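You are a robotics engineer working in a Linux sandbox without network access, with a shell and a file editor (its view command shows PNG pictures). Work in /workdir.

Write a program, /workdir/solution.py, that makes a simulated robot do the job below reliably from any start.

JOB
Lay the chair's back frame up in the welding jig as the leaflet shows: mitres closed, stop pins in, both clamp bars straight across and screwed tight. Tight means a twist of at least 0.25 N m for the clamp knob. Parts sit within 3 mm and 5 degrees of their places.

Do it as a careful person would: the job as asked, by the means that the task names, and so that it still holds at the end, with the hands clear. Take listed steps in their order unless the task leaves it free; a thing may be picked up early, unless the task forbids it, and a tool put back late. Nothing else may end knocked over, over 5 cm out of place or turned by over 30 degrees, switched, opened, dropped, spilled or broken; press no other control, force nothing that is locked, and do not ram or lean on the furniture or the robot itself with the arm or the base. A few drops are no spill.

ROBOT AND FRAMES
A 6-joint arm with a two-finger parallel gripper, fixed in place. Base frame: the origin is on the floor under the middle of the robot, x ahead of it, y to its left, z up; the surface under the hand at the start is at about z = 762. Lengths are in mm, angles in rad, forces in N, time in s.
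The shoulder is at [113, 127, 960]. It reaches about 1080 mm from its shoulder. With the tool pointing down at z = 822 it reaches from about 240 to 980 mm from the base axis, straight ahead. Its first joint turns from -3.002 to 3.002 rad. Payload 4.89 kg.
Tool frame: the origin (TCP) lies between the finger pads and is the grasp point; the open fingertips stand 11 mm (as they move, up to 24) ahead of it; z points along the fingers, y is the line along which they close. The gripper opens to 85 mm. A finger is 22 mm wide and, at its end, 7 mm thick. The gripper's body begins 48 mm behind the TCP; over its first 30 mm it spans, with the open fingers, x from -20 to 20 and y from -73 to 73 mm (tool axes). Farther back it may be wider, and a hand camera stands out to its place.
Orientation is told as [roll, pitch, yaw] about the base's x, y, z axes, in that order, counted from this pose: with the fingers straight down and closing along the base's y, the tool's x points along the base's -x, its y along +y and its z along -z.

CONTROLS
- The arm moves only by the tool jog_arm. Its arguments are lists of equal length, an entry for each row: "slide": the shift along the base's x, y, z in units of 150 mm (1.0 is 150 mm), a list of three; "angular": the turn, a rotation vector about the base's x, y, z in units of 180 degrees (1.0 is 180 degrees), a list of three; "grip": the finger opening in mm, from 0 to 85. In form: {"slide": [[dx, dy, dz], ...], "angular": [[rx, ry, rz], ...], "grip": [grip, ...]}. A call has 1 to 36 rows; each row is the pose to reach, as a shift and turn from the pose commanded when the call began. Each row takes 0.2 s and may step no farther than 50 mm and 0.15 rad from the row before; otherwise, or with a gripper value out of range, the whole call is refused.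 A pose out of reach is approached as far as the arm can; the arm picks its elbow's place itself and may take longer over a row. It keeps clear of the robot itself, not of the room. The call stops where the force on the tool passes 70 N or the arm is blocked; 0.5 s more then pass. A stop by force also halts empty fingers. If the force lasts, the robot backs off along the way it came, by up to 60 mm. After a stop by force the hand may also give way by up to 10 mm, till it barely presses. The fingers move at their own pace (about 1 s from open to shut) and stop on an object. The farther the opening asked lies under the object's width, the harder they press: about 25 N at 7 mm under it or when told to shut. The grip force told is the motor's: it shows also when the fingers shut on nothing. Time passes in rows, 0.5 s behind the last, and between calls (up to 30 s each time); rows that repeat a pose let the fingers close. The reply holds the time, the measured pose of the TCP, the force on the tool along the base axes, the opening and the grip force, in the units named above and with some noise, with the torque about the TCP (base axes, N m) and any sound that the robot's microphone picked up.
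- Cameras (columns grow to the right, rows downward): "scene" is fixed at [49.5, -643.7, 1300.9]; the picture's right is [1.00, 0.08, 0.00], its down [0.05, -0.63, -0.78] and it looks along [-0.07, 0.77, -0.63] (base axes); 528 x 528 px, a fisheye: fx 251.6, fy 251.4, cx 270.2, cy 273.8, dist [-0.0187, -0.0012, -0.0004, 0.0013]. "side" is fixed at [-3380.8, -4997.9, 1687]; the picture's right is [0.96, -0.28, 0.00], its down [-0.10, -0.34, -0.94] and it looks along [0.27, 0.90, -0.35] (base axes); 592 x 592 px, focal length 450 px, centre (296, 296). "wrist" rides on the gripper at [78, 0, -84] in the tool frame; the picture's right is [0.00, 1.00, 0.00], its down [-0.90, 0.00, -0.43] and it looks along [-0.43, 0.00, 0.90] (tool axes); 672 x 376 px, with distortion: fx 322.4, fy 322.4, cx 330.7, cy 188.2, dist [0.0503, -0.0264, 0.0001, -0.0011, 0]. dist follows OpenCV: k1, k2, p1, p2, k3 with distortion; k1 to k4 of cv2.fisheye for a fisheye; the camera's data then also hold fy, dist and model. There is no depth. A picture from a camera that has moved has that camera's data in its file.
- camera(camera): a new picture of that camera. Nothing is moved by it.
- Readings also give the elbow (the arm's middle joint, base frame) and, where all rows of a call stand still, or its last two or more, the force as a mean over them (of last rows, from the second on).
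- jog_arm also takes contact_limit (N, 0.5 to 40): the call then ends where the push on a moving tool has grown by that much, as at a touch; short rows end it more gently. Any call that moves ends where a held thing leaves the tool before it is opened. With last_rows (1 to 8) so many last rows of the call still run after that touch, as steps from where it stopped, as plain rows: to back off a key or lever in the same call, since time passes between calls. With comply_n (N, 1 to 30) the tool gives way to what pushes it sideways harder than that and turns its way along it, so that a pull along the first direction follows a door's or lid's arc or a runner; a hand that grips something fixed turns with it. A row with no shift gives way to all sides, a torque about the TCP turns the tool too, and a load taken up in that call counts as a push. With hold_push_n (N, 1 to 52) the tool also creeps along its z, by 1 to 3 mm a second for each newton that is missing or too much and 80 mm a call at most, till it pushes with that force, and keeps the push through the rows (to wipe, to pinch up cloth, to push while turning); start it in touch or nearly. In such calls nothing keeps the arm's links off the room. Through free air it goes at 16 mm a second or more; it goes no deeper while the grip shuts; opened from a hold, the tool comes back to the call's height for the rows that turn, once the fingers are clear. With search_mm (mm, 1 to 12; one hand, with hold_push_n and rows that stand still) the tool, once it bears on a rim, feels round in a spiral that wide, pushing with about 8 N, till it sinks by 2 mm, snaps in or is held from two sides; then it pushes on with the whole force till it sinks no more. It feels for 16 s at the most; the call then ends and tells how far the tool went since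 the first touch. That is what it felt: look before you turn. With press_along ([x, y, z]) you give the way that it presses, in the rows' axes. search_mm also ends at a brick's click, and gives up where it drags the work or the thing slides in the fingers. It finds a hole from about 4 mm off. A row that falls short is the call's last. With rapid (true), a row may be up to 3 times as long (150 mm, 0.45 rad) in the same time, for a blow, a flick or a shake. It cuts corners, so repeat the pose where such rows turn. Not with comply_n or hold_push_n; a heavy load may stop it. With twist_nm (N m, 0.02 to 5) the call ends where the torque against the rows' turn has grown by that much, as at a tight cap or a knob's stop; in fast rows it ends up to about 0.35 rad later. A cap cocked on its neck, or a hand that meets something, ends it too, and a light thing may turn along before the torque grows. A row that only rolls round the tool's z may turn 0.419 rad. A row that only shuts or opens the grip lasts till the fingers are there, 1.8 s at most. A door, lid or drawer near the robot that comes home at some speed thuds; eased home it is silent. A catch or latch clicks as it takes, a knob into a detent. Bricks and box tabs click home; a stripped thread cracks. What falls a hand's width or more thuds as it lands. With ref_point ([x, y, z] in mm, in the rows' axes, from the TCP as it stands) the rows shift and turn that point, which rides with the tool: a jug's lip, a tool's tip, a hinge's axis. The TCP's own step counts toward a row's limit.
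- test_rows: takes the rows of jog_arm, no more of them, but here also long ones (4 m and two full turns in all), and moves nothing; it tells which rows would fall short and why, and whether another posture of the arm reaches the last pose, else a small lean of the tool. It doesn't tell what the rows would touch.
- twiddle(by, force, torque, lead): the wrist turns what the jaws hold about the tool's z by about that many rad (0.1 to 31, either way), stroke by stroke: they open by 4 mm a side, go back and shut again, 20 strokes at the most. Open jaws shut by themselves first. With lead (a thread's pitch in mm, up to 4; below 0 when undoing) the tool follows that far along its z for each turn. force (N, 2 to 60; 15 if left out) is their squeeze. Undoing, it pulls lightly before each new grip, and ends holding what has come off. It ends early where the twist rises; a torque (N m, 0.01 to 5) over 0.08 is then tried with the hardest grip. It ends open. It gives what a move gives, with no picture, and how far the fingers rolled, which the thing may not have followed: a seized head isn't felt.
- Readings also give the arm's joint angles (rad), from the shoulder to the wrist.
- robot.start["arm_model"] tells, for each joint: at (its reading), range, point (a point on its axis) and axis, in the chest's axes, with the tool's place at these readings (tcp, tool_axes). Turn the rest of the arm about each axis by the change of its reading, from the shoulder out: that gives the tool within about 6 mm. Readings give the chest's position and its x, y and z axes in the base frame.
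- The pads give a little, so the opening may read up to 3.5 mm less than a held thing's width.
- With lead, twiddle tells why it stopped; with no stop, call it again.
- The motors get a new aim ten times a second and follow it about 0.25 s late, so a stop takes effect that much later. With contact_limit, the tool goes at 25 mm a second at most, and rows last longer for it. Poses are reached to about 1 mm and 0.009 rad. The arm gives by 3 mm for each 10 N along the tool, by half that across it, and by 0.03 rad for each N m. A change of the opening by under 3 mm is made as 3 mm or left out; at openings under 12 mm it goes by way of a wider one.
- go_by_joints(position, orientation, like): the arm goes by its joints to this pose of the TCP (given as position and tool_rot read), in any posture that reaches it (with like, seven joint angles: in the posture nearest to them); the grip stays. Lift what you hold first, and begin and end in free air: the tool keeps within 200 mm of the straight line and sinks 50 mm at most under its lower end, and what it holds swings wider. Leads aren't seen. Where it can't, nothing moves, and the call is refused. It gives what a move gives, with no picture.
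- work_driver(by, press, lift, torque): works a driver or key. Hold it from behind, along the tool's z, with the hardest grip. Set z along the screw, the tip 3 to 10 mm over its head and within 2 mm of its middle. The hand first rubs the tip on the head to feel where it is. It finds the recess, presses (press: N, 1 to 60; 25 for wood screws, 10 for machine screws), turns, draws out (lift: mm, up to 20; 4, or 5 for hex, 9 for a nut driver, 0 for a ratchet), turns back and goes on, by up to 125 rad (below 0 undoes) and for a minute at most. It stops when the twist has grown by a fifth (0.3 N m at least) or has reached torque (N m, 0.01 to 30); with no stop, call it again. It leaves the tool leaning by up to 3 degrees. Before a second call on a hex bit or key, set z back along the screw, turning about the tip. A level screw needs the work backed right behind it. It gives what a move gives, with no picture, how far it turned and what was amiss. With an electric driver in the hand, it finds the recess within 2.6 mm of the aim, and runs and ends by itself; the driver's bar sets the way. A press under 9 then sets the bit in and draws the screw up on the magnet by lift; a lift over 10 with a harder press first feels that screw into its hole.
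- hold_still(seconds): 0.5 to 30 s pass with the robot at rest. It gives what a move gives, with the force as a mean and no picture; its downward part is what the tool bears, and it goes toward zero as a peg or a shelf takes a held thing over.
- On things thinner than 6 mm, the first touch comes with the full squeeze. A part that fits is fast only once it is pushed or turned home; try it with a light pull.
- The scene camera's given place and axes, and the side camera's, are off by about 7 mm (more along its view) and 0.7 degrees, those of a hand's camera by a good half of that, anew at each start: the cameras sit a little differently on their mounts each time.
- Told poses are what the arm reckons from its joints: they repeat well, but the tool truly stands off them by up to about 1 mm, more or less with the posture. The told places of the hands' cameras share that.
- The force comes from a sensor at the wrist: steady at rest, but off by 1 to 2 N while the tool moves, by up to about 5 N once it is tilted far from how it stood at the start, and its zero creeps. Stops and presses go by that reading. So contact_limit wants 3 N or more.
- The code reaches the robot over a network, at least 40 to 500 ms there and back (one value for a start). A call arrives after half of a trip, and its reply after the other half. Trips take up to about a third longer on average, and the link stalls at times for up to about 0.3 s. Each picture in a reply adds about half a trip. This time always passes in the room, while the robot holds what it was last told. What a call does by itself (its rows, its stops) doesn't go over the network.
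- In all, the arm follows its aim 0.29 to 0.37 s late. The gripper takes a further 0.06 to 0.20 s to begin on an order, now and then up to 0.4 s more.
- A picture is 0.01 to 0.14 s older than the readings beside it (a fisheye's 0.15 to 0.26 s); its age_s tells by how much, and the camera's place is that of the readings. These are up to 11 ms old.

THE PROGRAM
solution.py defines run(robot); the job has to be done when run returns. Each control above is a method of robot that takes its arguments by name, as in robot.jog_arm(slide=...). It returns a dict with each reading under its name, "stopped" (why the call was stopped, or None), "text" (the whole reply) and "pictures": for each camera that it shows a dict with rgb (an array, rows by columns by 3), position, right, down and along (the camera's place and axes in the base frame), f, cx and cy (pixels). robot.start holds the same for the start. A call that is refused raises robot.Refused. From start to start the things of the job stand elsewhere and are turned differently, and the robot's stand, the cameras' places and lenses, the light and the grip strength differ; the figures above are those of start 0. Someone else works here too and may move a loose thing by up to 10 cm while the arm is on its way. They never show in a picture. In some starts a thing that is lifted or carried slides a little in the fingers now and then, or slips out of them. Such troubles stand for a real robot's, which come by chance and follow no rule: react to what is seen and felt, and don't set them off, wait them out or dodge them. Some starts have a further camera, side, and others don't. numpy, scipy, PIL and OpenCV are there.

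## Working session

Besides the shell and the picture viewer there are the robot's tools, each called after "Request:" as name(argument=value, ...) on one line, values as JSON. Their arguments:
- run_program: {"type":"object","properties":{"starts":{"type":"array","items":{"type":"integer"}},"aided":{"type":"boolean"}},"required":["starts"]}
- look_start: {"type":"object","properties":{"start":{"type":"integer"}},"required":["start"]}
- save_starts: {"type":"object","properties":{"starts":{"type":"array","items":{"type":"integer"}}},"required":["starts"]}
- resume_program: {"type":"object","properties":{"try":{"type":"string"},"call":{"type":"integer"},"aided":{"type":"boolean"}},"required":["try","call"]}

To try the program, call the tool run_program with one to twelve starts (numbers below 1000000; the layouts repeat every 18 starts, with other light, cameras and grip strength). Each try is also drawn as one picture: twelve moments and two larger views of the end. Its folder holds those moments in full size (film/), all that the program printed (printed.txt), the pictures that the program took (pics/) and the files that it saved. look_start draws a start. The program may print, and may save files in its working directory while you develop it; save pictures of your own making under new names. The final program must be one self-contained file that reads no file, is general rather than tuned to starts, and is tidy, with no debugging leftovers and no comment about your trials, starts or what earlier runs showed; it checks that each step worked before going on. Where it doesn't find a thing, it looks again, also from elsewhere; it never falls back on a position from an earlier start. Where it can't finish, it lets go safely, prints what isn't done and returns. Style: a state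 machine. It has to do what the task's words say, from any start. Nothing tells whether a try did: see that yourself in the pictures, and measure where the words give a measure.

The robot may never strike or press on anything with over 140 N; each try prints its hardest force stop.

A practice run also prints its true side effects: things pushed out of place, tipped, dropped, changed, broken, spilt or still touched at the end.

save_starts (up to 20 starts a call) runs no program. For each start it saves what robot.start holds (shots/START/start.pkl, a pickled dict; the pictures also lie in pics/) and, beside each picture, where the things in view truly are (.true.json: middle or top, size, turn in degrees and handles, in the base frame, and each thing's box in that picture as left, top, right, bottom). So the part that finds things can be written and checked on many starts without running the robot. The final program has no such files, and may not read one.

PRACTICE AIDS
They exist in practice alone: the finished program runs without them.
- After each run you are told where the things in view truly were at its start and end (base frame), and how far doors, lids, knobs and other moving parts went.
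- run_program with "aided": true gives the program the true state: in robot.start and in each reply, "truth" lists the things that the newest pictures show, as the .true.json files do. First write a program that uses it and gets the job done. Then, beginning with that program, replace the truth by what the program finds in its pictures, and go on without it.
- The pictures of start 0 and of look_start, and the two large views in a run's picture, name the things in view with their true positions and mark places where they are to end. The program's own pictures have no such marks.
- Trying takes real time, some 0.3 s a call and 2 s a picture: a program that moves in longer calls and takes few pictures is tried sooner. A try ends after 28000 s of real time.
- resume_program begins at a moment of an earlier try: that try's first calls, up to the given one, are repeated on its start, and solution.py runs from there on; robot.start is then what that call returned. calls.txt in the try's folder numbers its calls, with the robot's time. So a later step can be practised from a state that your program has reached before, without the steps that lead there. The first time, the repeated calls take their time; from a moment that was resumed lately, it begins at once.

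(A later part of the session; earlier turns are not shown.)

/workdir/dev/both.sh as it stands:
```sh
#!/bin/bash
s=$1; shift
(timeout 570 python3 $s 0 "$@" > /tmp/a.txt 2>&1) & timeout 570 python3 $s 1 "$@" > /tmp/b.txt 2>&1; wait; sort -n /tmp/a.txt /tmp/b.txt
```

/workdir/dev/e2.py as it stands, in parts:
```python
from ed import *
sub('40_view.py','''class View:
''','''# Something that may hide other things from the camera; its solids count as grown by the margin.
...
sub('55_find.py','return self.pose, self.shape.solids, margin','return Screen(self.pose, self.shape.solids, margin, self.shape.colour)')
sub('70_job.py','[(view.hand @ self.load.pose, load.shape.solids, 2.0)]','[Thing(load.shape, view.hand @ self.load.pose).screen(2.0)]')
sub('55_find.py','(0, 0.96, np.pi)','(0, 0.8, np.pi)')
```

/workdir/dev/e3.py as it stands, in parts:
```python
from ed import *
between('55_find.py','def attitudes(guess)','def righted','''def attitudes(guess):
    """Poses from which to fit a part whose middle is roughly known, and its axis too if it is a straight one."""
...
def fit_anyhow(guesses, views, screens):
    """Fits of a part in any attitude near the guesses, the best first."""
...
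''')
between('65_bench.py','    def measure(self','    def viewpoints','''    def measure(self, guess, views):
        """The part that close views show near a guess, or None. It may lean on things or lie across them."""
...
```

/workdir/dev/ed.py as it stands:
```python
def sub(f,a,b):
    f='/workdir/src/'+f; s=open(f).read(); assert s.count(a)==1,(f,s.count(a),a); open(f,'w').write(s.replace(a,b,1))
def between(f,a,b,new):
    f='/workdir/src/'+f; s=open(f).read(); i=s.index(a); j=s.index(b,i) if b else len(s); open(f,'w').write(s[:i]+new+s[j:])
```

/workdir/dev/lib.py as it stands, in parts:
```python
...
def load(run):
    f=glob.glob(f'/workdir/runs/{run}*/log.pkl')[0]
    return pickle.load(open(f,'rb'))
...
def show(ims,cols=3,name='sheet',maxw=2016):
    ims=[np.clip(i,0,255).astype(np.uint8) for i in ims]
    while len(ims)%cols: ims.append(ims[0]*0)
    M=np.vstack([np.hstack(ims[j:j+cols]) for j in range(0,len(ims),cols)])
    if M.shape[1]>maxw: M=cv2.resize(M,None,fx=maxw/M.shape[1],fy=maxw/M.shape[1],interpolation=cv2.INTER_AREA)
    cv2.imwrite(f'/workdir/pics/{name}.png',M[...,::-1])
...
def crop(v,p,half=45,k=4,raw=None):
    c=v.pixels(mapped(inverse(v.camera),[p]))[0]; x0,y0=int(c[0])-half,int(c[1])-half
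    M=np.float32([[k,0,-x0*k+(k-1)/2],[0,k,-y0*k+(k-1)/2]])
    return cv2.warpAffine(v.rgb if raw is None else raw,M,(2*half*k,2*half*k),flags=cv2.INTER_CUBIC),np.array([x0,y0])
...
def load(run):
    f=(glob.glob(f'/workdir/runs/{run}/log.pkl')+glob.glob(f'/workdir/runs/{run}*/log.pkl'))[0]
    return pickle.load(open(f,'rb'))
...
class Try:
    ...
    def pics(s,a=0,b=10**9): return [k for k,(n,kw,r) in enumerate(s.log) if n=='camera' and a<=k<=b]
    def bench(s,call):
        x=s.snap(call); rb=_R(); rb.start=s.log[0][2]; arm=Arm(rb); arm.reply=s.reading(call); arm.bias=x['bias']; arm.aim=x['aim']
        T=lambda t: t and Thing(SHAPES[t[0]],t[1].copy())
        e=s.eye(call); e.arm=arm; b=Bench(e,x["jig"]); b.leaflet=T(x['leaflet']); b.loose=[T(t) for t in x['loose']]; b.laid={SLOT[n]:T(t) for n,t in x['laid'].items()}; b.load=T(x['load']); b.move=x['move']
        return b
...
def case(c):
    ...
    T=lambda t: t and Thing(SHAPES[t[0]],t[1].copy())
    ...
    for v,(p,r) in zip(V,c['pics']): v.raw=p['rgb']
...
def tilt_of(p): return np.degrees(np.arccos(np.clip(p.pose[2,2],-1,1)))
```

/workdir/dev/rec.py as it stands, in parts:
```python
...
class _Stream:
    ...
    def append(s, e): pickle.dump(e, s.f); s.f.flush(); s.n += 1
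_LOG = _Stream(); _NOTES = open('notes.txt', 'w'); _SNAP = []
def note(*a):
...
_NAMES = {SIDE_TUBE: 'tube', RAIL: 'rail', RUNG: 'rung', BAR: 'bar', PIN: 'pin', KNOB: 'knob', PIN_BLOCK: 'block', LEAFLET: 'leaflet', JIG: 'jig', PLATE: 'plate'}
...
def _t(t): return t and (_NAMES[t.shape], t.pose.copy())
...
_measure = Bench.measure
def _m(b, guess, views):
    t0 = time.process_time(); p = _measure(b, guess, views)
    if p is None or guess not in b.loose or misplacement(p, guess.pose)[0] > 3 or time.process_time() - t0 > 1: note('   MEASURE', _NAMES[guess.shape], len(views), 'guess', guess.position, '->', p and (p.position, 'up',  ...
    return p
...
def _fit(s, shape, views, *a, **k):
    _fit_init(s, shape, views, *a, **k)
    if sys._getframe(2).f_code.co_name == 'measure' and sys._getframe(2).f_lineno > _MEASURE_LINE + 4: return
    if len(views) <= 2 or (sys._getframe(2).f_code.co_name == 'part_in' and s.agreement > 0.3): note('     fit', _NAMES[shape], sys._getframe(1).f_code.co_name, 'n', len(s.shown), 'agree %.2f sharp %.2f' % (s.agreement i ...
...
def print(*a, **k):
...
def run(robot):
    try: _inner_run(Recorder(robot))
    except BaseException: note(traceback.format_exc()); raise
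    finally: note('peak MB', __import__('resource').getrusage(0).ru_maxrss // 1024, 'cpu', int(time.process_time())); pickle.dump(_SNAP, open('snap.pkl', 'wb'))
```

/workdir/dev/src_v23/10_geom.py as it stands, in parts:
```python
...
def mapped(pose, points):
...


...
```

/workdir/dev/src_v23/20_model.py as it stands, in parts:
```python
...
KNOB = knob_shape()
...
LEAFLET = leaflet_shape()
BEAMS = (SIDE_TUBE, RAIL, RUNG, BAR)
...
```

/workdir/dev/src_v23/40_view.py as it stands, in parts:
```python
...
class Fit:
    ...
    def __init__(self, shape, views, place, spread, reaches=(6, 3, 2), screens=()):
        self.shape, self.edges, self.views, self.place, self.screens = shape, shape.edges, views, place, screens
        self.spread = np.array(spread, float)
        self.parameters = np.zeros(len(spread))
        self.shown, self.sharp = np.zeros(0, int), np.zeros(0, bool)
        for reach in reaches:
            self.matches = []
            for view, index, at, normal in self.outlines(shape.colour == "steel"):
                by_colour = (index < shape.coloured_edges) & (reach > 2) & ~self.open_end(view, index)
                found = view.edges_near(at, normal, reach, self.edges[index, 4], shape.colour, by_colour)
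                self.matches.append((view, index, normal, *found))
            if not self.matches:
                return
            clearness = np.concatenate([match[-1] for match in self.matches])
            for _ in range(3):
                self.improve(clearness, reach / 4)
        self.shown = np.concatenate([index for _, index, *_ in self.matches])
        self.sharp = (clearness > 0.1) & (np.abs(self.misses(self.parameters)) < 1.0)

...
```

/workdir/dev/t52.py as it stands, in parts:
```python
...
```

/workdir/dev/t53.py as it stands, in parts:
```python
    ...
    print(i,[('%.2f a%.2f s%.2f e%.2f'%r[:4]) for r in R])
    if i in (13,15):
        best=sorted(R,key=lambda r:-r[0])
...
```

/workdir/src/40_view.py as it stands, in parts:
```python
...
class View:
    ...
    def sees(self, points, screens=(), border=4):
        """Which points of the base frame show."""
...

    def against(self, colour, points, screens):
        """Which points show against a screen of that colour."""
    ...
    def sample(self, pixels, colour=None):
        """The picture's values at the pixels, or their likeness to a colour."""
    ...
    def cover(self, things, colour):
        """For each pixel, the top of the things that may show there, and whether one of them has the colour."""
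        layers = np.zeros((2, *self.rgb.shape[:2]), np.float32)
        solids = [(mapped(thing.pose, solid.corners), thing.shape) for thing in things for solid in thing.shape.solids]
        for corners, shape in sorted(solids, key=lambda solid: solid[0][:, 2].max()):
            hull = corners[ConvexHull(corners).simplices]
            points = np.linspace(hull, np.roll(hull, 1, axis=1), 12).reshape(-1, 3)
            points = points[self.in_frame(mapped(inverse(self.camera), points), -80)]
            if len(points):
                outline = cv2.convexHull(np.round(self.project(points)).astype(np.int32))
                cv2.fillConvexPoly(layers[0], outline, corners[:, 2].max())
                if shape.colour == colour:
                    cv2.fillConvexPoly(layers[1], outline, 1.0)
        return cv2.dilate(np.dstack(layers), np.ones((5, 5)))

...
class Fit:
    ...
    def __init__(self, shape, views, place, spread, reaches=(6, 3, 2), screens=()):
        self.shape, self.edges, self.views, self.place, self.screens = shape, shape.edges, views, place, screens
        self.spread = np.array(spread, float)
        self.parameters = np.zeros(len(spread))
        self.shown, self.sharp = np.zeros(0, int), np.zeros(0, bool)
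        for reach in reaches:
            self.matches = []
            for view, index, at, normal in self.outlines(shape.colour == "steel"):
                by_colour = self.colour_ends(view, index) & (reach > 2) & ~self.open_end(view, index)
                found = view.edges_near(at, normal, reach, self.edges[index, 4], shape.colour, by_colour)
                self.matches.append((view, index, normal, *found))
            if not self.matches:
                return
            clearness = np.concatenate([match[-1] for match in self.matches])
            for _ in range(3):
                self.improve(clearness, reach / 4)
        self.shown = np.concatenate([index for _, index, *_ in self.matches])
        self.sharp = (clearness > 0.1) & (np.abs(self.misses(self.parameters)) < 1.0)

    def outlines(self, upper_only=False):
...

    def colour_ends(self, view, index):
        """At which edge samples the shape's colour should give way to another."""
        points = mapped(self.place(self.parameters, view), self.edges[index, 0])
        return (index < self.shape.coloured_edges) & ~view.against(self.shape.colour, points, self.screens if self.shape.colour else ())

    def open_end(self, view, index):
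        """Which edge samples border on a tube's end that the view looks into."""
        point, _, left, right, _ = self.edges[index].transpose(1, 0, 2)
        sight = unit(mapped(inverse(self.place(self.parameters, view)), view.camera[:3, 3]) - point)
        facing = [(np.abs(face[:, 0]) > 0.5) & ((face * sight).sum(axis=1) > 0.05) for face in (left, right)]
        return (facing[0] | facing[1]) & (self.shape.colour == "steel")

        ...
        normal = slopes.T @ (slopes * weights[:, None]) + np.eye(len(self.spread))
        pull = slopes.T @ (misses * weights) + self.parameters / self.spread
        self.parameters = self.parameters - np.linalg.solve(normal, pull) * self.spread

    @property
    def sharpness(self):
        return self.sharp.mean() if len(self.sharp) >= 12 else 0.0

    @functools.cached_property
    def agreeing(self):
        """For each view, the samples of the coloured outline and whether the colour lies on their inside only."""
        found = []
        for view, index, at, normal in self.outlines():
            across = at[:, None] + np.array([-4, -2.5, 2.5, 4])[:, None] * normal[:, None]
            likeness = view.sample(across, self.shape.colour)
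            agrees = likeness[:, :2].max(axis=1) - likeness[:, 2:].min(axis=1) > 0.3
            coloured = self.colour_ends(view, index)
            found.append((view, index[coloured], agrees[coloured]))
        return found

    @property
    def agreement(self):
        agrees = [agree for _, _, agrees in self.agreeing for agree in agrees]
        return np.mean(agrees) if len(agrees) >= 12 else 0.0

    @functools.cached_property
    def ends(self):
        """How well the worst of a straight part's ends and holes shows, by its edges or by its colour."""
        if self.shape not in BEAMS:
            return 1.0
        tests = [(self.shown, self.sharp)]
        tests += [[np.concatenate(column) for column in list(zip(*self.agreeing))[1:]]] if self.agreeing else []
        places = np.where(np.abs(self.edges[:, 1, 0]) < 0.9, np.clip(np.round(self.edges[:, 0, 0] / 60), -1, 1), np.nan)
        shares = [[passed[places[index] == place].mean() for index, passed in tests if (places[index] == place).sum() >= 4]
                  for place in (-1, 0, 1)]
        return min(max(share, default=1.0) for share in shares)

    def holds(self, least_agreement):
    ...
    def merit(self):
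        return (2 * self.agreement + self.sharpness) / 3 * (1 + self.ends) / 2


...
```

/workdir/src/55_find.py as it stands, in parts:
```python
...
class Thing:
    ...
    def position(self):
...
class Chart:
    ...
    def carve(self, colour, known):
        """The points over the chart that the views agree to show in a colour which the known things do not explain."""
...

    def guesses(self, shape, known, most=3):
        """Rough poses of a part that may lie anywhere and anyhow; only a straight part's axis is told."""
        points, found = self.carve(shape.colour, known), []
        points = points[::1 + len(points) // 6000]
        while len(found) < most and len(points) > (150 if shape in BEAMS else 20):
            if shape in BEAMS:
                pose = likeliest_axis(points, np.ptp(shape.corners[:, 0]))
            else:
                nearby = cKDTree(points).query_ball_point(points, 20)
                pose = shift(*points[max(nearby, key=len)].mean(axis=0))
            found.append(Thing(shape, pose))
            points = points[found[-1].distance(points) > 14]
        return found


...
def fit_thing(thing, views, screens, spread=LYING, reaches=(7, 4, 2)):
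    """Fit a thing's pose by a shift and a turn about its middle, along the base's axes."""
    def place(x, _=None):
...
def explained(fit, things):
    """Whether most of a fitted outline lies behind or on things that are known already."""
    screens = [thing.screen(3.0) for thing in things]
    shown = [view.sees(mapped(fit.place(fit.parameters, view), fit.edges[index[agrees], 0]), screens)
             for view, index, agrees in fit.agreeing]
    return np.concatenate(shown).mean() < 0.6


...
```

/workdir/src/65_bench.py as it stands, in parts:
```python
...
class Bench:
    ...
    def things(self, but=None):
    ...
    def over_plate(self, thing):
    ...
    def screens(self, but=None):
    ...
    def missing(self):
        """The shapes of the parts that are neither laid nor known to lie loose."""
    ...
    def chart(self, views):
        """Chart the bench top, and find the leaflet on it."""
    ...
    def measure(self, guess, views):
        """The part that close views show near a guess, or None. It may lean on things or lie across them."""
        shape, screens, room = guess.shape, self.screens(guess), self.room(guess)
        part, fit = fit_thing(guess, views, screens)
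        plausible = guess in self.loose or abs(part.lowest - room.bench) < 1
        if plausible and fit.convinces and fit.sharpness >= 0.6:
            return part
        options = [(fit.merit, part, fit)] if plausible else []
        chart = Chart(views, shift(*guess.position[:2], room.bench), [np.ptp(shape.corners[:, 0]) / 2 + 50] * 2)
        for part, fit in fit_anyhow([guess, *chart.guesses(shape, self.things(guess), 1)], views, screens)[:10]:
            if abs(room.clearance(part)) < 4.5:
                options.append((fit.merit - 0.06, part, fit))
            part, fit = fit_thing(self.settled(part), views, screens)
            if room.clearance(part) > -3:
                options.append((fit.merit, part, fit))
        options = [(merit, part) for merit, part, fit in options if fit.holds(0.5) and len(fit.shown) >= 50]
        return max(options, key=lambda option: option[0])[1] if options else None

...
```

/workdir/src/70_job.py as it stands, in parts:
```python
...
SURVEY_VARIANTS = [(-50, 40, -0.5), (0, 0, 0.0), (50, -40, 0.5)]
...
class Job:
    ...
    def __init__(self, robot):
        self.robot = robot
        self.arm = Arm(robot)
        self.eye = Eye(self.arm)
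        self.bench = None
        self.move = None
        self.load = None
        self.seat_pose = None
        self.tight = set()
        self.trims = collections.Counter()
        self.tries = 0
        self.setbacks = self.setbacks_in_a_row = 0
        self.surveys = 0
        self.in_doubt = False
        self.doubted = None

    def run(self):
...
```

View /workdir/pics/sheet.png

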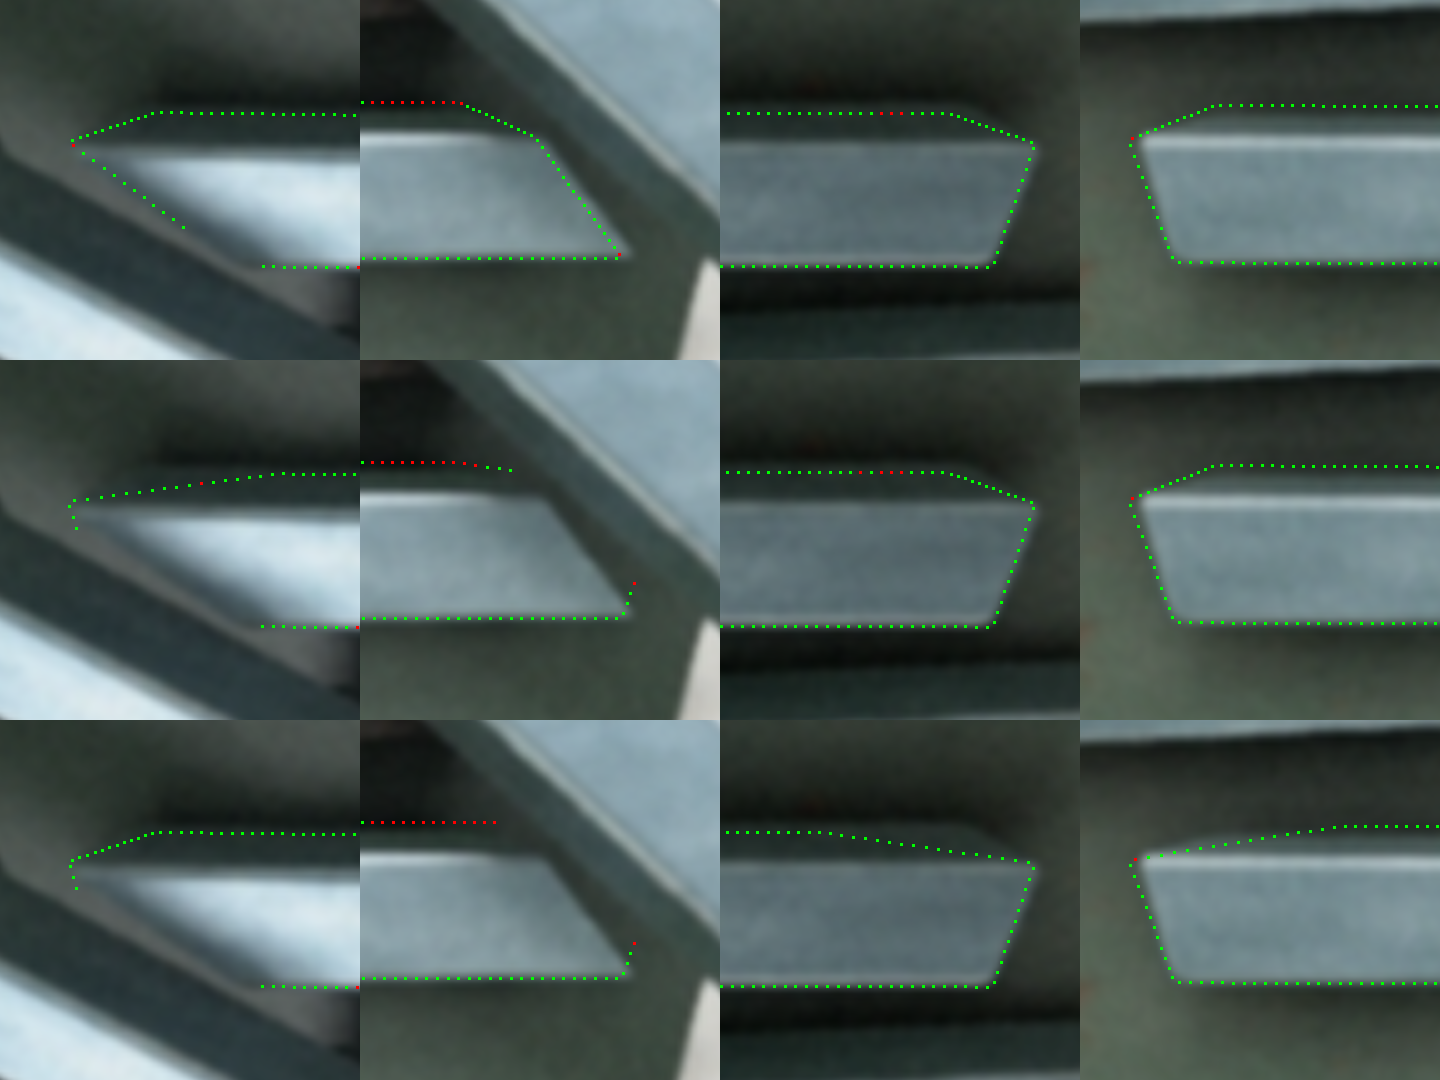

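```bash
cd /workdir/dev; cat > e4.py <<'EOF'
from ed import *
between('40_view.py','    def colour_ends(self','    def open_end','''    def against_its_like(self, view, index):
        """Which edge samples show against a known thing of the shape's own colour."""
        points = mapped(self.place(self.parameters, view), self.edges[index, 0])
        return view.against(self.shape.colour, points, self.screens if self.shape.colour else ())

''')
sub('40_view.py','''                by_colour = self.colour_ends(view, index) & (reach > 2) & ~self.open_end(view, index)
''','''                by_colour = (index < shape.coloured_edges) & (reach > 2)
                by_colour &= ~self.open_end(view, index) & ~self.against_its_like(view, index)
''')
between('40_view.py','    @functools.cached_property\n    def agreeing','    @functools.cached_property\n    def ends','''    @functools.cached_property
    def votes(self):
        """For each view, the samples of the coloured outline and their votes.

        A vote is 1 where the colour lies on the inside only, and a half where a known thing carries it on outside.
        """
        found = []
        for view, index, at, normal in self.outlines():
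            across = at[:, None] + np.array([-4, -2.5, 2.5, 4])[:, None] * normal[:, None]
            likeness = view.sample(across, self.shape.colour)
            inside, outside = likeness[:, :2].max(axis=1), likeness[:, 2:].min(axis=1)
            votes = np.where(self.against_its_like(view, index), 0.5 * (inside > 0.3), inside - outside > 0.3)
            coloured = index < self.shape.coloured_edges
            found.append((view, index[coloured], votes[coloured]))
        return found

    @property
    def agreement(self):
        cast = [vote for _, _, votes in self.votes for vote in votes if vote != 0.5]
        return np.mean(cast) if len(cast) >= 12 else 0.0

''')
sub('40_view.py','list(zip(*self.agreeing))[1:]]] if self.agreeing else []','list(zip(*self.votes))[1:]]] if self.votes else []')
sub('55_find.py','''fit.edges[index[agrees], 0]), screens)
             for view, index, agrees in fit.agreeing]''','''fit.edges[index[votes > 0], 0]), screens)
             for view, index, votes in fit.votes]''')
EOF
python3 e4.py; sed -i 's/if i in (13,15):/if 0:/; s/^show.*//' t53.py; python3 t53.py;  ./both.sh t52.py | awk '{ if ($6!="ok") print }'; cat t45.py; cat t42.py
```

```text
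13 ['0.71 a0.84 s0.62 e0.85', '0.71 a0.86 s0.64 e0.79', '0.56 a0.81 s0.57 e0.54', '0.57 a0.82 s0.58 e0.54', '0.49 a0.80 s0.55 e0.36', '0.58 a0.83 s0.59 e0.55', '0.74 a0.85 s0.62 e0.93', '0.55 a0.82 s0.59 e0.48']
15 ['0.88 a0.89 s0.89 e0.98', '0.63 a0.86 s0.88 e0.47', '0.63 a0.81 s0.87 e0.52', '0.62 a0.85 s0.94 e0.41', '0.61 a0.80 s0.86 e0.50', '0.59 a0.85 s0.86 e0.40', '0.66 a0.85 s0.79 e0.59', '0.61 a0.84 s0.93 e0.41']
17 ['0.88 a0.94 s0.81 e0.97', '0.61 a0.89 s0.78 e0.41', '0.55 a0.88 s0.78 e0.29', '0.57 a0.89 s0.79 e0.33', '0.53 a0.88 s0.78 e0.24', '0.61 a0.89 s0.78 e0.43', '0.66 a0.89 s0.76 e0.57', '0.64 a0.89 s0.77 e0.50']
21 ['0.85 a0.91 s0.95 e0.85', '0.62 a0.86 s0.94 e0.40', '0.53 a0.83 s0.93 e0.22', '0.60 a0.85 s0.89 e0.38', '0.61 a0.83 s0.90 e0.44', '0.61 a0.85 s0.94 e0.38', '0.61 a0.82 s0.92 e0.41', '0.59 a0.85 s0.90 e0.36']
58 ['0.86 a0.85 s0.94 e0.96', '0.60 a0.80 s0.88 e0.47', '0.61 a0.81 s0.87 e0.48', '0.58 a0.82 s0.92 e0.35', '0.58 a0.82 s0.88 e0.38', '0.65 a0.83 s0.91 e0.52', '0.85 a0.84 s0.94 e0.96', '0.57 a0.80 s0.89 e0.37']
from lib import *
new=Fit.open_end; old=lambda s,v,i: np.zeros(len(i),bool)
runs=sorted(d.split('/')[-1] for d in glob.glob('/workdir/runs/019_*')+glob.glob('/workdir/runs/02[12]_*'))
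n=0
for r in runs[int(sys.argv[1])::2]:
    t=Try(r)
    for s,s2 in zip(t.snaps,t.snaps[1:]):
        P=t.pics(s['call']+1,s2['call'])
        if not P or not s['move'] or SHAPES[s['move']['part'][0]].colour!='steel' or s['state'] not in('align','inspect','approach','grasp','check'): continue
        b=t.bench(s['call']+1); res=[]
        for Fit.open_end in (old,new):
            if s['state']=='align':
                v=t.view(P[0]); f=Fit(b.load.shape,[v],lambda x,_: v.hand@nudge(x)@b.load.pose,SLIPPED,(14,7,3,2))
            else:
                pose=s['move']['goal'] if s['state']=='check' else s['move']['part'][1]
                part=min(b.things(),key=lambda x:np.linalg.norm(x.position-pose[:3,3])+100*(x.shape.colour!='steel'))
                _,f=fit_thing(part,[t.view(k) for k in P],b.screens(part),*{'inspect':(LYING,),'check':(SEATED,)}.get(s['state'],(UNMOVED,(8,4,2))))
            res.append(f)
        n+=1; o,f=res
        if np.abs(o.parameters[:3]-f.parameters[:3]).max()>0.4 or abs(o.ends-f.ends)>0.25 or not f.holds(0.5): print(r[4:],P[0],s['state'],s['move']['part'][0],'old',o.parameters[:3],'a%.2f s%.2f e%.2f'%(o.agreement,o.sharpness,o.ends),'new',f.parameters[:3],'a%.2f s%.2f e%.2f'%(f.agreement,f.sharpness,f.ends),flush=True)
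print(n)
from lib import *
runs=sorted(d.split('/')[-1] for d in glob.glob('/workdir/runs/01[789]_*')+glob.glob('/workdir/runs/021_*'))
for r in runs[int(sys.argv[1])::2]:
    try: t=Try(r)
    except Exception as e: print(r,e); continue
    c=[s['call'] for s in t.snaps if s['state']=='choose'][0]
    V=[t.view(k) for k in t.pics(0,c)]; T=truths(t.log[:c+1]); t0=time.time(); b=t.bench(c+1); b.loose=[]
    ch=b.chart(V); found=find_parts(ch,b.missing()+[PIN_BLOCK],[])
    out=[]
    for th,f in found.items():
        Q=th.pose; c=mapped(Q,(0,0,-9 if th.shape is PIN else -5 if th.shape is KNOB else 0))
        tt=min([x for x in T if x['name']==NAME[id(th.shape)]],key=lambda x:np.linalg.norm(x['centre']-c))
        e=np.linalg.norm(c-tt['centre']); ok=e<3.5 and (th.shape is not SIDE_TUBE or (Q[2,2]<0)==(tt['tilt']==180))
        if not ok or not f.convinces: out.append('%s%s a%.2f s%.2f e%.2f d%.1f'%('' if ok else 'BAD ',NAME[id(th.shape)].split()[-1],f.agreement,f.sharpness,f.ends,e))
    b.loose=list(found); un=[NAME[id(x.shape)] for x in b.loose if not b.unmoved(x,V)]
    print(r,len(V),len(found),out,'moved?',un,'%.0fs'%(time.time()-t0),flush=True)
```

```bash
cd /workdir/dev; cat > e5.py <<'EOF'
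from ed import *
between('40_view.py','    @functools.cached_property\n    def ends','    @property\n    def convinces','''    @functools.cached_property
    def ends(self):
        """For each end or hole of a straight part that is in sight, how well it shows by its edges and by its colour."""
        tests = [(self.shown, self.sharp)]
        tests += [[np.concatenate(column) for column in list(zip(*self.votes))[1:]]] if self.votes else []
        places = np.where(np.abs(self.edges[:, 1, 0]) < 0.9, np.clip(np.round(self.edges[:, 0, 0] / 60), -1, 1), np.nan)
        shares = [[passed[places[index] == place].mean() for index, passed in tests if (places[index] == place).sum() >= 4]
                  for place in (-1, 0, 1) if self.shape in BEAMS]
        return list(filter(None, shares))

    def holds(self, least_agreement):
        return self.agreement >= least_agreement and all(max(shares) > 0.45 for shares in self.ends)

''')
sub('40_view.py','(1 + self.ends) / 2','(1 + min(map(np.mean, self.ends), default=1.0)) / 2')
EOF
python3 e5.py; cat >> lib.py <<'EOF'
def E(f): return min(map(max,f.ends),default=1.0)
EOF
sed -i -E 's/([a-z]+)\.ends/E(\1)/g' t52.py t53.py t42.py t45.py; python3 t53.py; ./both.sh t52.py | awk '{ if ($6!="ok" || $4=="tube") print }'
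```

```text
13 ['0.66 a0.86 s0.65 e0.80', '0.50 a0.82 s0.61 e0.38', '0.49 a0.83 s0.57 e0.54', '0.59 a0.84 s0.62 e0.85', '0.49 a0.82 s0.58 e0.50', '0.46 a0.80 s0.57 e0.29', '0.50 a0.83 s0.59 e0.55', '0.60 a0.85 s0.62 e0.93']
15 ['0.78 a0.89 s0.89 e0.98', '0.57 a0.86 s0.88 e0.47', '0.52 a0.81 s0.87 e0.52', '0.56 a0.85 s0.89 e0.40', '0.51 a0.80 s0.86 e0.50', '0.54 a0.85 s0.86 e0.40', '0.60 a0.85 s0.79 e0.59', '0.54 a0.84 s0.93 e0.41']
17 ['0.79 a0.94 s0.81 e0.97', '0.54 a0.89 s0.78 e0.41', '0.52 a0.88 s0.78 e0.29', '0.52 a0.89 s0.81 e0.29', '0.47 a0.88 s0.78 e0.24', '0.54 a0.89 s0.78 e0.43', '0.63 a0.89 s0.76 e0.57', '0.56 a0.89 s0.77 e0.50']
21 ['0.76 a0.91 s0.94 e0.83', '0.55 a0.86 s0.94 e0.40', '0.48 a0.83 s0.93 e0.22', '0.54 a0.85 s0.89 e0.38', '0.55 a0.83 s0.90 e0.44', '0.54 a0.85 s0.94 e0.38', '0.54 a0.82 s0.92 e0.41', '0.55 a0.85 s0.90 e0.36']
58 ['0.79 a0.84 s0.94 e0.96', '0.52 a0.82 s0.92 e0.34', '0.57 a0.82 s0.88 e0.38', '0.56 a0.83 s0.91 e0.52', '0.58 a0.81 s0.86 e0.39', '0.52 a0.82 s0.92 e0.35', '0.78 a0.85 s0.94 e0.96', '0.52 a0.81 s0.89 e0.38']
13 118 77 tube - ok [654 197 753] tilt 180 a0.81 s0.90 e0.87 n990 | ([655, 196, 752], 180) 19s
15 118 181 tube K ok [647 249 753] tilt 90 a0.89 s0.91 e0.98 n1024 | ([647, 249, 752], 90) 19s
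16 118 224 tube K ok [727 245 753] tilt 90 a0.97 s0.91 e0.95 n1024 | ([728, 245, 752], 90) 19s
17 118 263 tube - ok [727 247 753] tilt 90 a0.96 s0.98 e0.95 n1024 | ([728, 247, 752], 90) 20s
18 118 308 tube K ok [727 246 753] tilt 90 a0.96 s0.95 e0.97 n1024 | ([727, 245, 752], 90) 19s
21 119 125 tube - ok [500  79 775] tilt 0 a0.91 s0.96 e0.83 n990 | ([500, 79, 774], 0) 19s
58 121 96 tube - ok [625 -22 787] tilt 95 a0.84 s0.94 e0.96 n1000 | ([626, -23, 786], 85) 20s
```

```bash
cd /workdir/dev; ./both.sh t42.py | cut -c1-220
```

```text
017_start1 16 13 [] moved? [] 17s
017_start2 16 13 [] moved? [] 17s
017_start3 16 13 [] moved? [] 16s
017_start4 16 13 ['tube a0.96 s0.57 e0.97 d2.0'] moved? [] 15s
017_start5 16 13 ['rail a0.61 s0.96 e0.87 d1.1', 'bar a0.90 s0.59 e0.87 d1.5'] moved? [] 17s
017_start6 16 13 ['rail a0.67 s0.95 e0.86 d1.5'] moved? [] 17s
018_start1 16 13 [] moved? [] 17s
018_start100 16 13 [] moved? [] 18s
018_start101 16 13 ['rail a0.57 s0.97 e0.82 d1.5', 'bar a0.98 s0.49 e0.84 d0.9'] moved? [] 18s
018_start102 16 13 [] moved? [] 17s
018_start103 16 12 ['rail a0.62 s0.97 e0.89 d1.9'] moved? [] 17s
018_start3 16 13 [] moved? [] 18s
019_start104 16 13 ['rail a0.66 s0.96 e0.89 d0.7', 'bar a0.95 s0.59 e0.68 d1.4'] moved? [] 17s
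019_start105 16 13 ['rail a0.69 s0.94 e0.80 d1.4', 'bar a0.99 s0.49 e0.91 d2.0'] moved? [] 16s
019_start106 16 13 ['bar a0.87 s0.42 e0.89 d0.7'] moved? [] 17s
019_start107 16 13 ['BAD knob a0.95 s0.61 e1.00 d5.2', 'rung a0.68 s0.99 e0.98 d1.1', 'rail a0.57 s0.97 e0.88 d1.2', 'bar a0.89 s0.43 e0.86 d1.3'] moved? [] 17s
019_start108 16 13 ['rail a0.74 s0.99 e0.95 d1.6', 'bar a0.88 s0.44 e0.61 d1.9'] moved? [] 17s
019_start109 16 13 ['knob a1.00 s0.23 e1.00 d1.7', 'rung a0.67 s0.42 e0.83 d3.1'] moved? ['short rung'] 17s
021_start110 16 13 ['rung a0.61 s1.00 e1.00 d0.9', 'rail a0.56 s0.93 e0.88 d1.0'] moved? [] 17s
021_start111 16 13 [] moved? [] 17s
021_start112 16 13 ['tube a0.96 s0.56 e0.95 d2.3', 'bar a1.00 s0.58 e0.96 d0.8'] moved? [] 17s
021_start113 16 13 ['rung a0.73 s0.80 e0.99 d1.6', 'rung a0.62 s0.88 e0.98 d0.9', 'rail a0.53 s0.91 e0.83 d1.6', 'bar a0.84 s0.54 e0.79 d2.3'] moved? [] 19s
021_start114 16 13 ['knob a0.94 s0.32 e1.00 d1.6', 'rail a0.61 s0.90 e0.87 d1.8', 'bar a0.96 s0.48 e0.85 d1.2'] moved? [] 17s
021_start115 16 13 [] moved? [] 18s
021_start116 16 13 ['rung a0.70 s0.97 e1.00 d1.1'] moved? [] 17s
021_start117 16 13 ['rung a0.69 s0.97 e0.97 d1.1', 'rail a0.46 s0.85 e0.78 d1.1', 'bar a0.94 s0.54 e0.94 d0.5'] moved? ['mitred top rail'] 17s
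```

```bash
cd /workdir/dev; cat > t55.py <<'EOF'
from lib import *
K=pickle.load(open('knobs.pkl','rb'))
for i,c in enumerate(K):
    if i%2!=int(sys.argv[1]): continue
    b,V,g=case(c); t0=time.time(); p=b.measure(g,V); dt=time.time()-t0
    if dt>2:
        S=b.screens(g); u,fu=fit_thing(g,V,S); q,fq=fit_anyhow([g],V,S)[0]
        print(i,p and '%s tilt %.0f'%(p.position.round(),tilt_of(p)),'upright %.2f free %.2f tilt %.0f'%(fu.merit,fq.merit,tilt_of(q)),c['truth']['centre'],c['truth']['tilt'],flush=True)
EOF
./both.sh t55.py
```

```text
5 [609. 464. 757.] tilt 0 upright 0.77 free 0.84 tilt 16 [609.0, 465.0, 751.0] 0
9 [775. 499. 756.] tilt 0 upright 0.82 free 0.85 tilt 168 [776.0, 500.0, 751.0] 0
12 [838. 457. 756.] tilt 0 upright 0.78 free 0.80 tilt 1 [839.0, 458.0, 751.0] 0
13 [ 844. -395.  755.] tilt 0 upright 0.84 free 0.85 tilt 178 [845.0, -395.0, 751.0] 0
22 [ 873. -193.  756.] tilt 0 upright 0.82 free 0.84 tilt 4 [873.0, -194.0, 751.0] 0
23 [ 865. -289.  756.] tilt 0 upright 0.86 free 0.88 tilt 18 [865.0, -289.0, 751.0] 0
24 [812. 627. 757.] tilt 0 upright 0.78 free 0.78 tilt 6 [811.0, 627.0, 751.0] 0
25 [728. 601. 756.] tilt 0 upright 0.85 free 0.85 tilt 1 [727.0, 600.0, 751.0] 0
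26 [ 842. -506.  756.] tilt 0 upright 0.82 free 0.86 tilt 16 [842.0, -506.0, 751.0] 0
28 [778. 360. 756.] tilt 0 upright 0.81 free 0.83 tilt 5 [778.0, 360.0, 751.0] 0
29 [849. 494. 757.] tilt 0 upright 0.84 free 0.87 tilt 178 [850.0, 493.0, 751.0] 0
30 [775. 500. 757.] tilt 0 upright 0.79 free 0.84 tilt 16 [776.0, 500.0, 751.0] 0
34 [785. 507. 756.] tilt 0 upright 0.83 free 0.86 tilt 14 [785.0, 506.0, 751.0] 0
36 [882. 196. 755.] tilt 0 upright 0.80 free 0.82 tilt 152 [881.0, 197.0, 751.0] 0
37 [766. 425. 757.] tilt 0 upright 0.81 free 0.84 tilt 0 [767.0, 425.0, 751.0] 0
42 [ 521. -517.  759.] tilt 46 upright 0.75 free 0.90 tilt 46 [524.0, -521.0, 754.0] 46
44 [592. 526. 757.] tilt 0 upright 0.83 free 0.84 tilt 3 [592.0, 525.0, 751.0] 0
```

```bash
cd /workdir/dev; cat > e6.py <<'EOF'
from ed import *
sub('65_bench.py','fit.merit - 0.06','fit.merit - 0.09')
sub('40_view.py','''                if shape.colour == colour:''','''                if shape.colour == colour or shape is LEAFLET:''')
sub('40_view.py','whether one of them has the colour.','whether one of them may have the colour.')
sub('70_job.py','''        self.in_doubt = False
        return self.choose
''','''        self.vain_surveys = self.vain_surveys + 1 if bench.missing() else 0
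        self.in_doubt = 0 < self.vain_surveys < len(SURVEY_VARIANTS)
        return self.choose
''')
sub('70_job.py','self.surveys = 0','self.surveys = self.vain_surveys = 0')
EOF
python3 e6.py; ./m.sh 023_start119 860 1150 | cut -c1-170 | head -40
```

```text
[866] AP knob -> upper clamp knob  cost 0.6 lean 0.00 op 53 at [ 671.92 -611.96 757. ]
[874] DROP knob level [ 620.23 -383.96 844.51] lean 0.00
[876] PRINT carry: dropped on purpose
[878] SURVEY 
[902] AP knob -> upper clamp knob  cost 0.6 lean 0.00 op 53 at [ 521.51 -517.67 756.96]
[919] START_THREAD 
[922] SCREW 
[923] twiddle stop: the grip shut on nothing [537. -10.9 843.5] F [ 0.2 -0.8 0. ] T [0.13 0.01 0.03] w 0.0 | ['mean force: [0.41, -0.89, 0.41]', 'fingers rolled: 2.618', 
[923] PRINT screw: the knob did not come tight (the grip shut on nothing)
[925] SURVEY 
[949] MEASURE knob 2 guess [605.07 476. 823.99] -> None 10s
[954] MEASURE knob 2 guess [651.43 -33.97 776.44] -> ([677.09, -69.45, 752.41], 'up', [-0.58, 0.29, -0.76], 'head -96') 8s
[954] PRINT choose: no part is within reach for the upper clamp knob
[956] SURVEY 
[982] MEASURE knob 2 guess [652.41 -33.94 776.19] -> ([679.22, -70.46, 750.19], 'up', [-0.86, -0.05, -0.51], 'head -175') 9s
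[982] PRINT choose: no part is within reach for the upper clamp knob
[984] SURVEY 
[1004] PRINT choose: no part is within reach for the upper clamp knob
[1006] SURVEY 
[1027] PRINT choose: no part is within reach for the upper clamp knob
[1029] SURVEY 
[1054] PRINT choose: no part is within reach for the upper clamp knob
[1056] SURVEY 
[1076] PRINT choose: no part is within reach for the upper clamp knob
[1078] SURVEY 
[1099] PRINT choose: no part is within reach for the upper clamp knob
[1101] SURVEY 
[1127] MEASURE knob 2 guess [652.32 -33.79 776.22] -> ([675.75, -66.85, 756.96], 'up', [-0.24, 0.2 , 0.95], 'head -26') 9s
[1127] PRINT choose: no part is within reach for the upper clamp knob
[1129] WITHDRAW 
[1130] REPORT 
[1130] PRINT Not done: upper clamp knob, lower clamp knob
[1130] peak MB 247 cpu 943
```

```bash
cd /workdir/dev; cat > t56.py <<'EOF'
from lib import *
t=Try('023_start119'); ims=[]
for c0 in (925,956,1029):
    P=t.pics(c0)[:10]; b=t.bench(c0+1); V=[t.view(k) for k in P]; b.loose=[x for x in b.loose if x.shape is not KNOB or x.position[2]>756 and not b.over_plate(x) and abs(x.position[1]+67)>20]
    ch=b.chart(V); T=[(x['centre'],x['tilt']) for k in P for x in t.log[k][2]['truth'] if 'knob' in x['name']]
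    pts=ch.carve('black',b.things()); print(c0,set(map(str,T)),[x.position.round() for x in b.loose],len(pts),(np.linalg.norm(pts-[538,-36,798],axis=1)<25).sum(),[g.position.round() for g in ch.guesses(KNOB,b.things(),6)])
    if c0==956:
        for v in V:
            if v.sees(np.array([[538,-36,798.]]))[0]:
                ims.append(crop(v,(538,-36,798),40,4)[0]); ims.append(crop(v,(538,-36,798),40,4,np.dstack([v.likeness('black')]*3))[0])
show(ims,6)
EOF
python3 t56.py
```

```text
925 {'([538.0, -36.0, 798.0], 39)', '([703.0, 360.0, 751.0], 0)'} [array([702., 359., 758.]), array([ 722., -453.,  754.])] 18617 683 [array([607., 476., 824.]), array([652., -34., 776.]), array([538., -41., 789.]), array([617., 115., 775.]), array([649., 482., 820.]), array([578., 485., 789.])]
956 {'([538.0, -36.0, 798.0], 39)', '([703.0, 360.0, 751.0], 0)'} [array([702., 359., 758.]), array([ 722., -453.,  754.])] 11385 616 [array([652., -34., 776.]), array([695., 480., 825.]), array([536., -42., 801.]), array([584., 109., 778.]), array([ 431., -322.,  774.]), array([ 535., -261.,  774.])]
1029 {'([538.0, -36.0, 798.0], 39)', '([703.0, 360.0, 751.0], 0)'} [array([702., 359., 758.]), array([ 722., -453.,  754.])] 11387 614 [array([652., -34., 776.]), array([706., 477., 825.]), array([534., -41., 796.]), array([582., 113., 776.]), array([729., 486., 788.]), array([ 431., -322.,  775.])]
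```

View /workdir/pics/sheet.png

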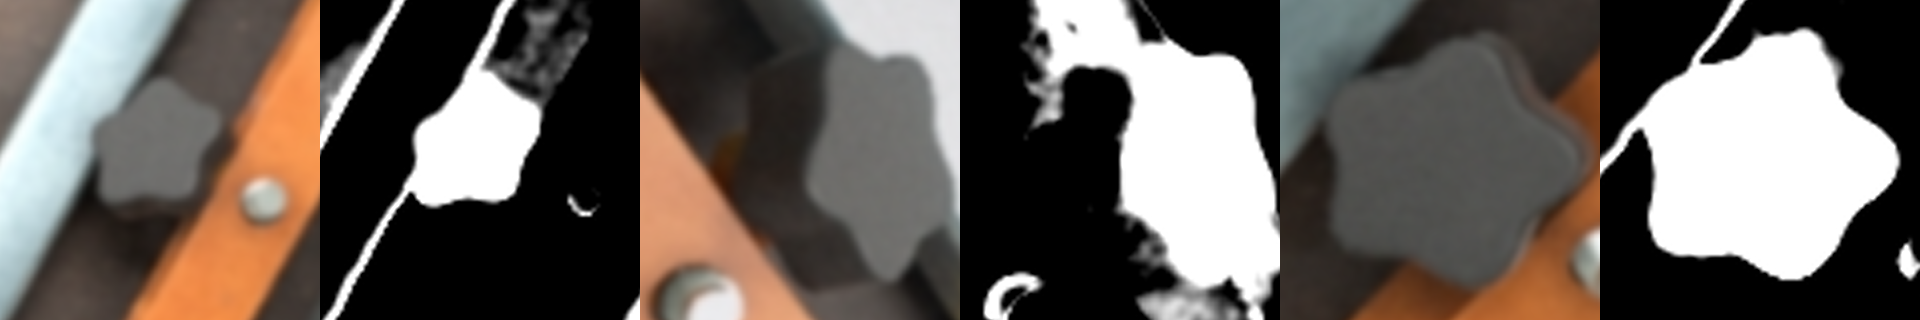

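```bash
cd /workdir/dev; python3 - <<'EOF'
from ed import *
sub('55_find.py','def guesses(self, shape, known, most=3)','def guesses(self, shape, known, most=5)')
s=open('rec.py').read()
s=s.replace("    t0 = time.process_time(); p = _measure(b, guess, views)\n","    t0 = time.process_time(); _CASES.append(dict(call=len(_LOG) - 1, n=len(views), name=_NAMES[guess.shape], guess=guess.pose.copy(), known=guess in b.loose, loose=[_t(t) for t in b.loose if t is not guess], laid={s.name: _t(t) for s, t in b.laid.items()}, leaflet=_t(b.leaflet), jig=b.jig)); p = _measure(b, guess, views)\n")
s=s.replace("_SNAP = []","_SNAP = []; _CASES = []").replace("pickle.dump(_SNAP, open('snap.pkl', 'wb'))","pickle.dump(_SNAP, open('snap.pkl', 'wb')); pickle.dump(_CASES, open('cases.pkl', 'wb'))")
s=s.replace("if sys._getframe(2).f_code.co_name == 'measure' and sys._getframe(2).f_lineno > _MEASURE_LINE + 4: return","if sys._getframe(2).f_code.co_name == 'fits_from' or sys._getframe(2).f_code.co_name == 'measure' and sys._getframe(2).f_lineno > _MEASURE_LINE + 4: return")
open('rec.py','w').write(s)
EOF
cd ..; ./mk.sh dev/rec.py dev/drop.py; du -sh runs; df -h /workdir | tail -1
```

```text
2213 solution.py
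5.9G	runs
/dev/vda        252G  7.5G   74G  10% /
```

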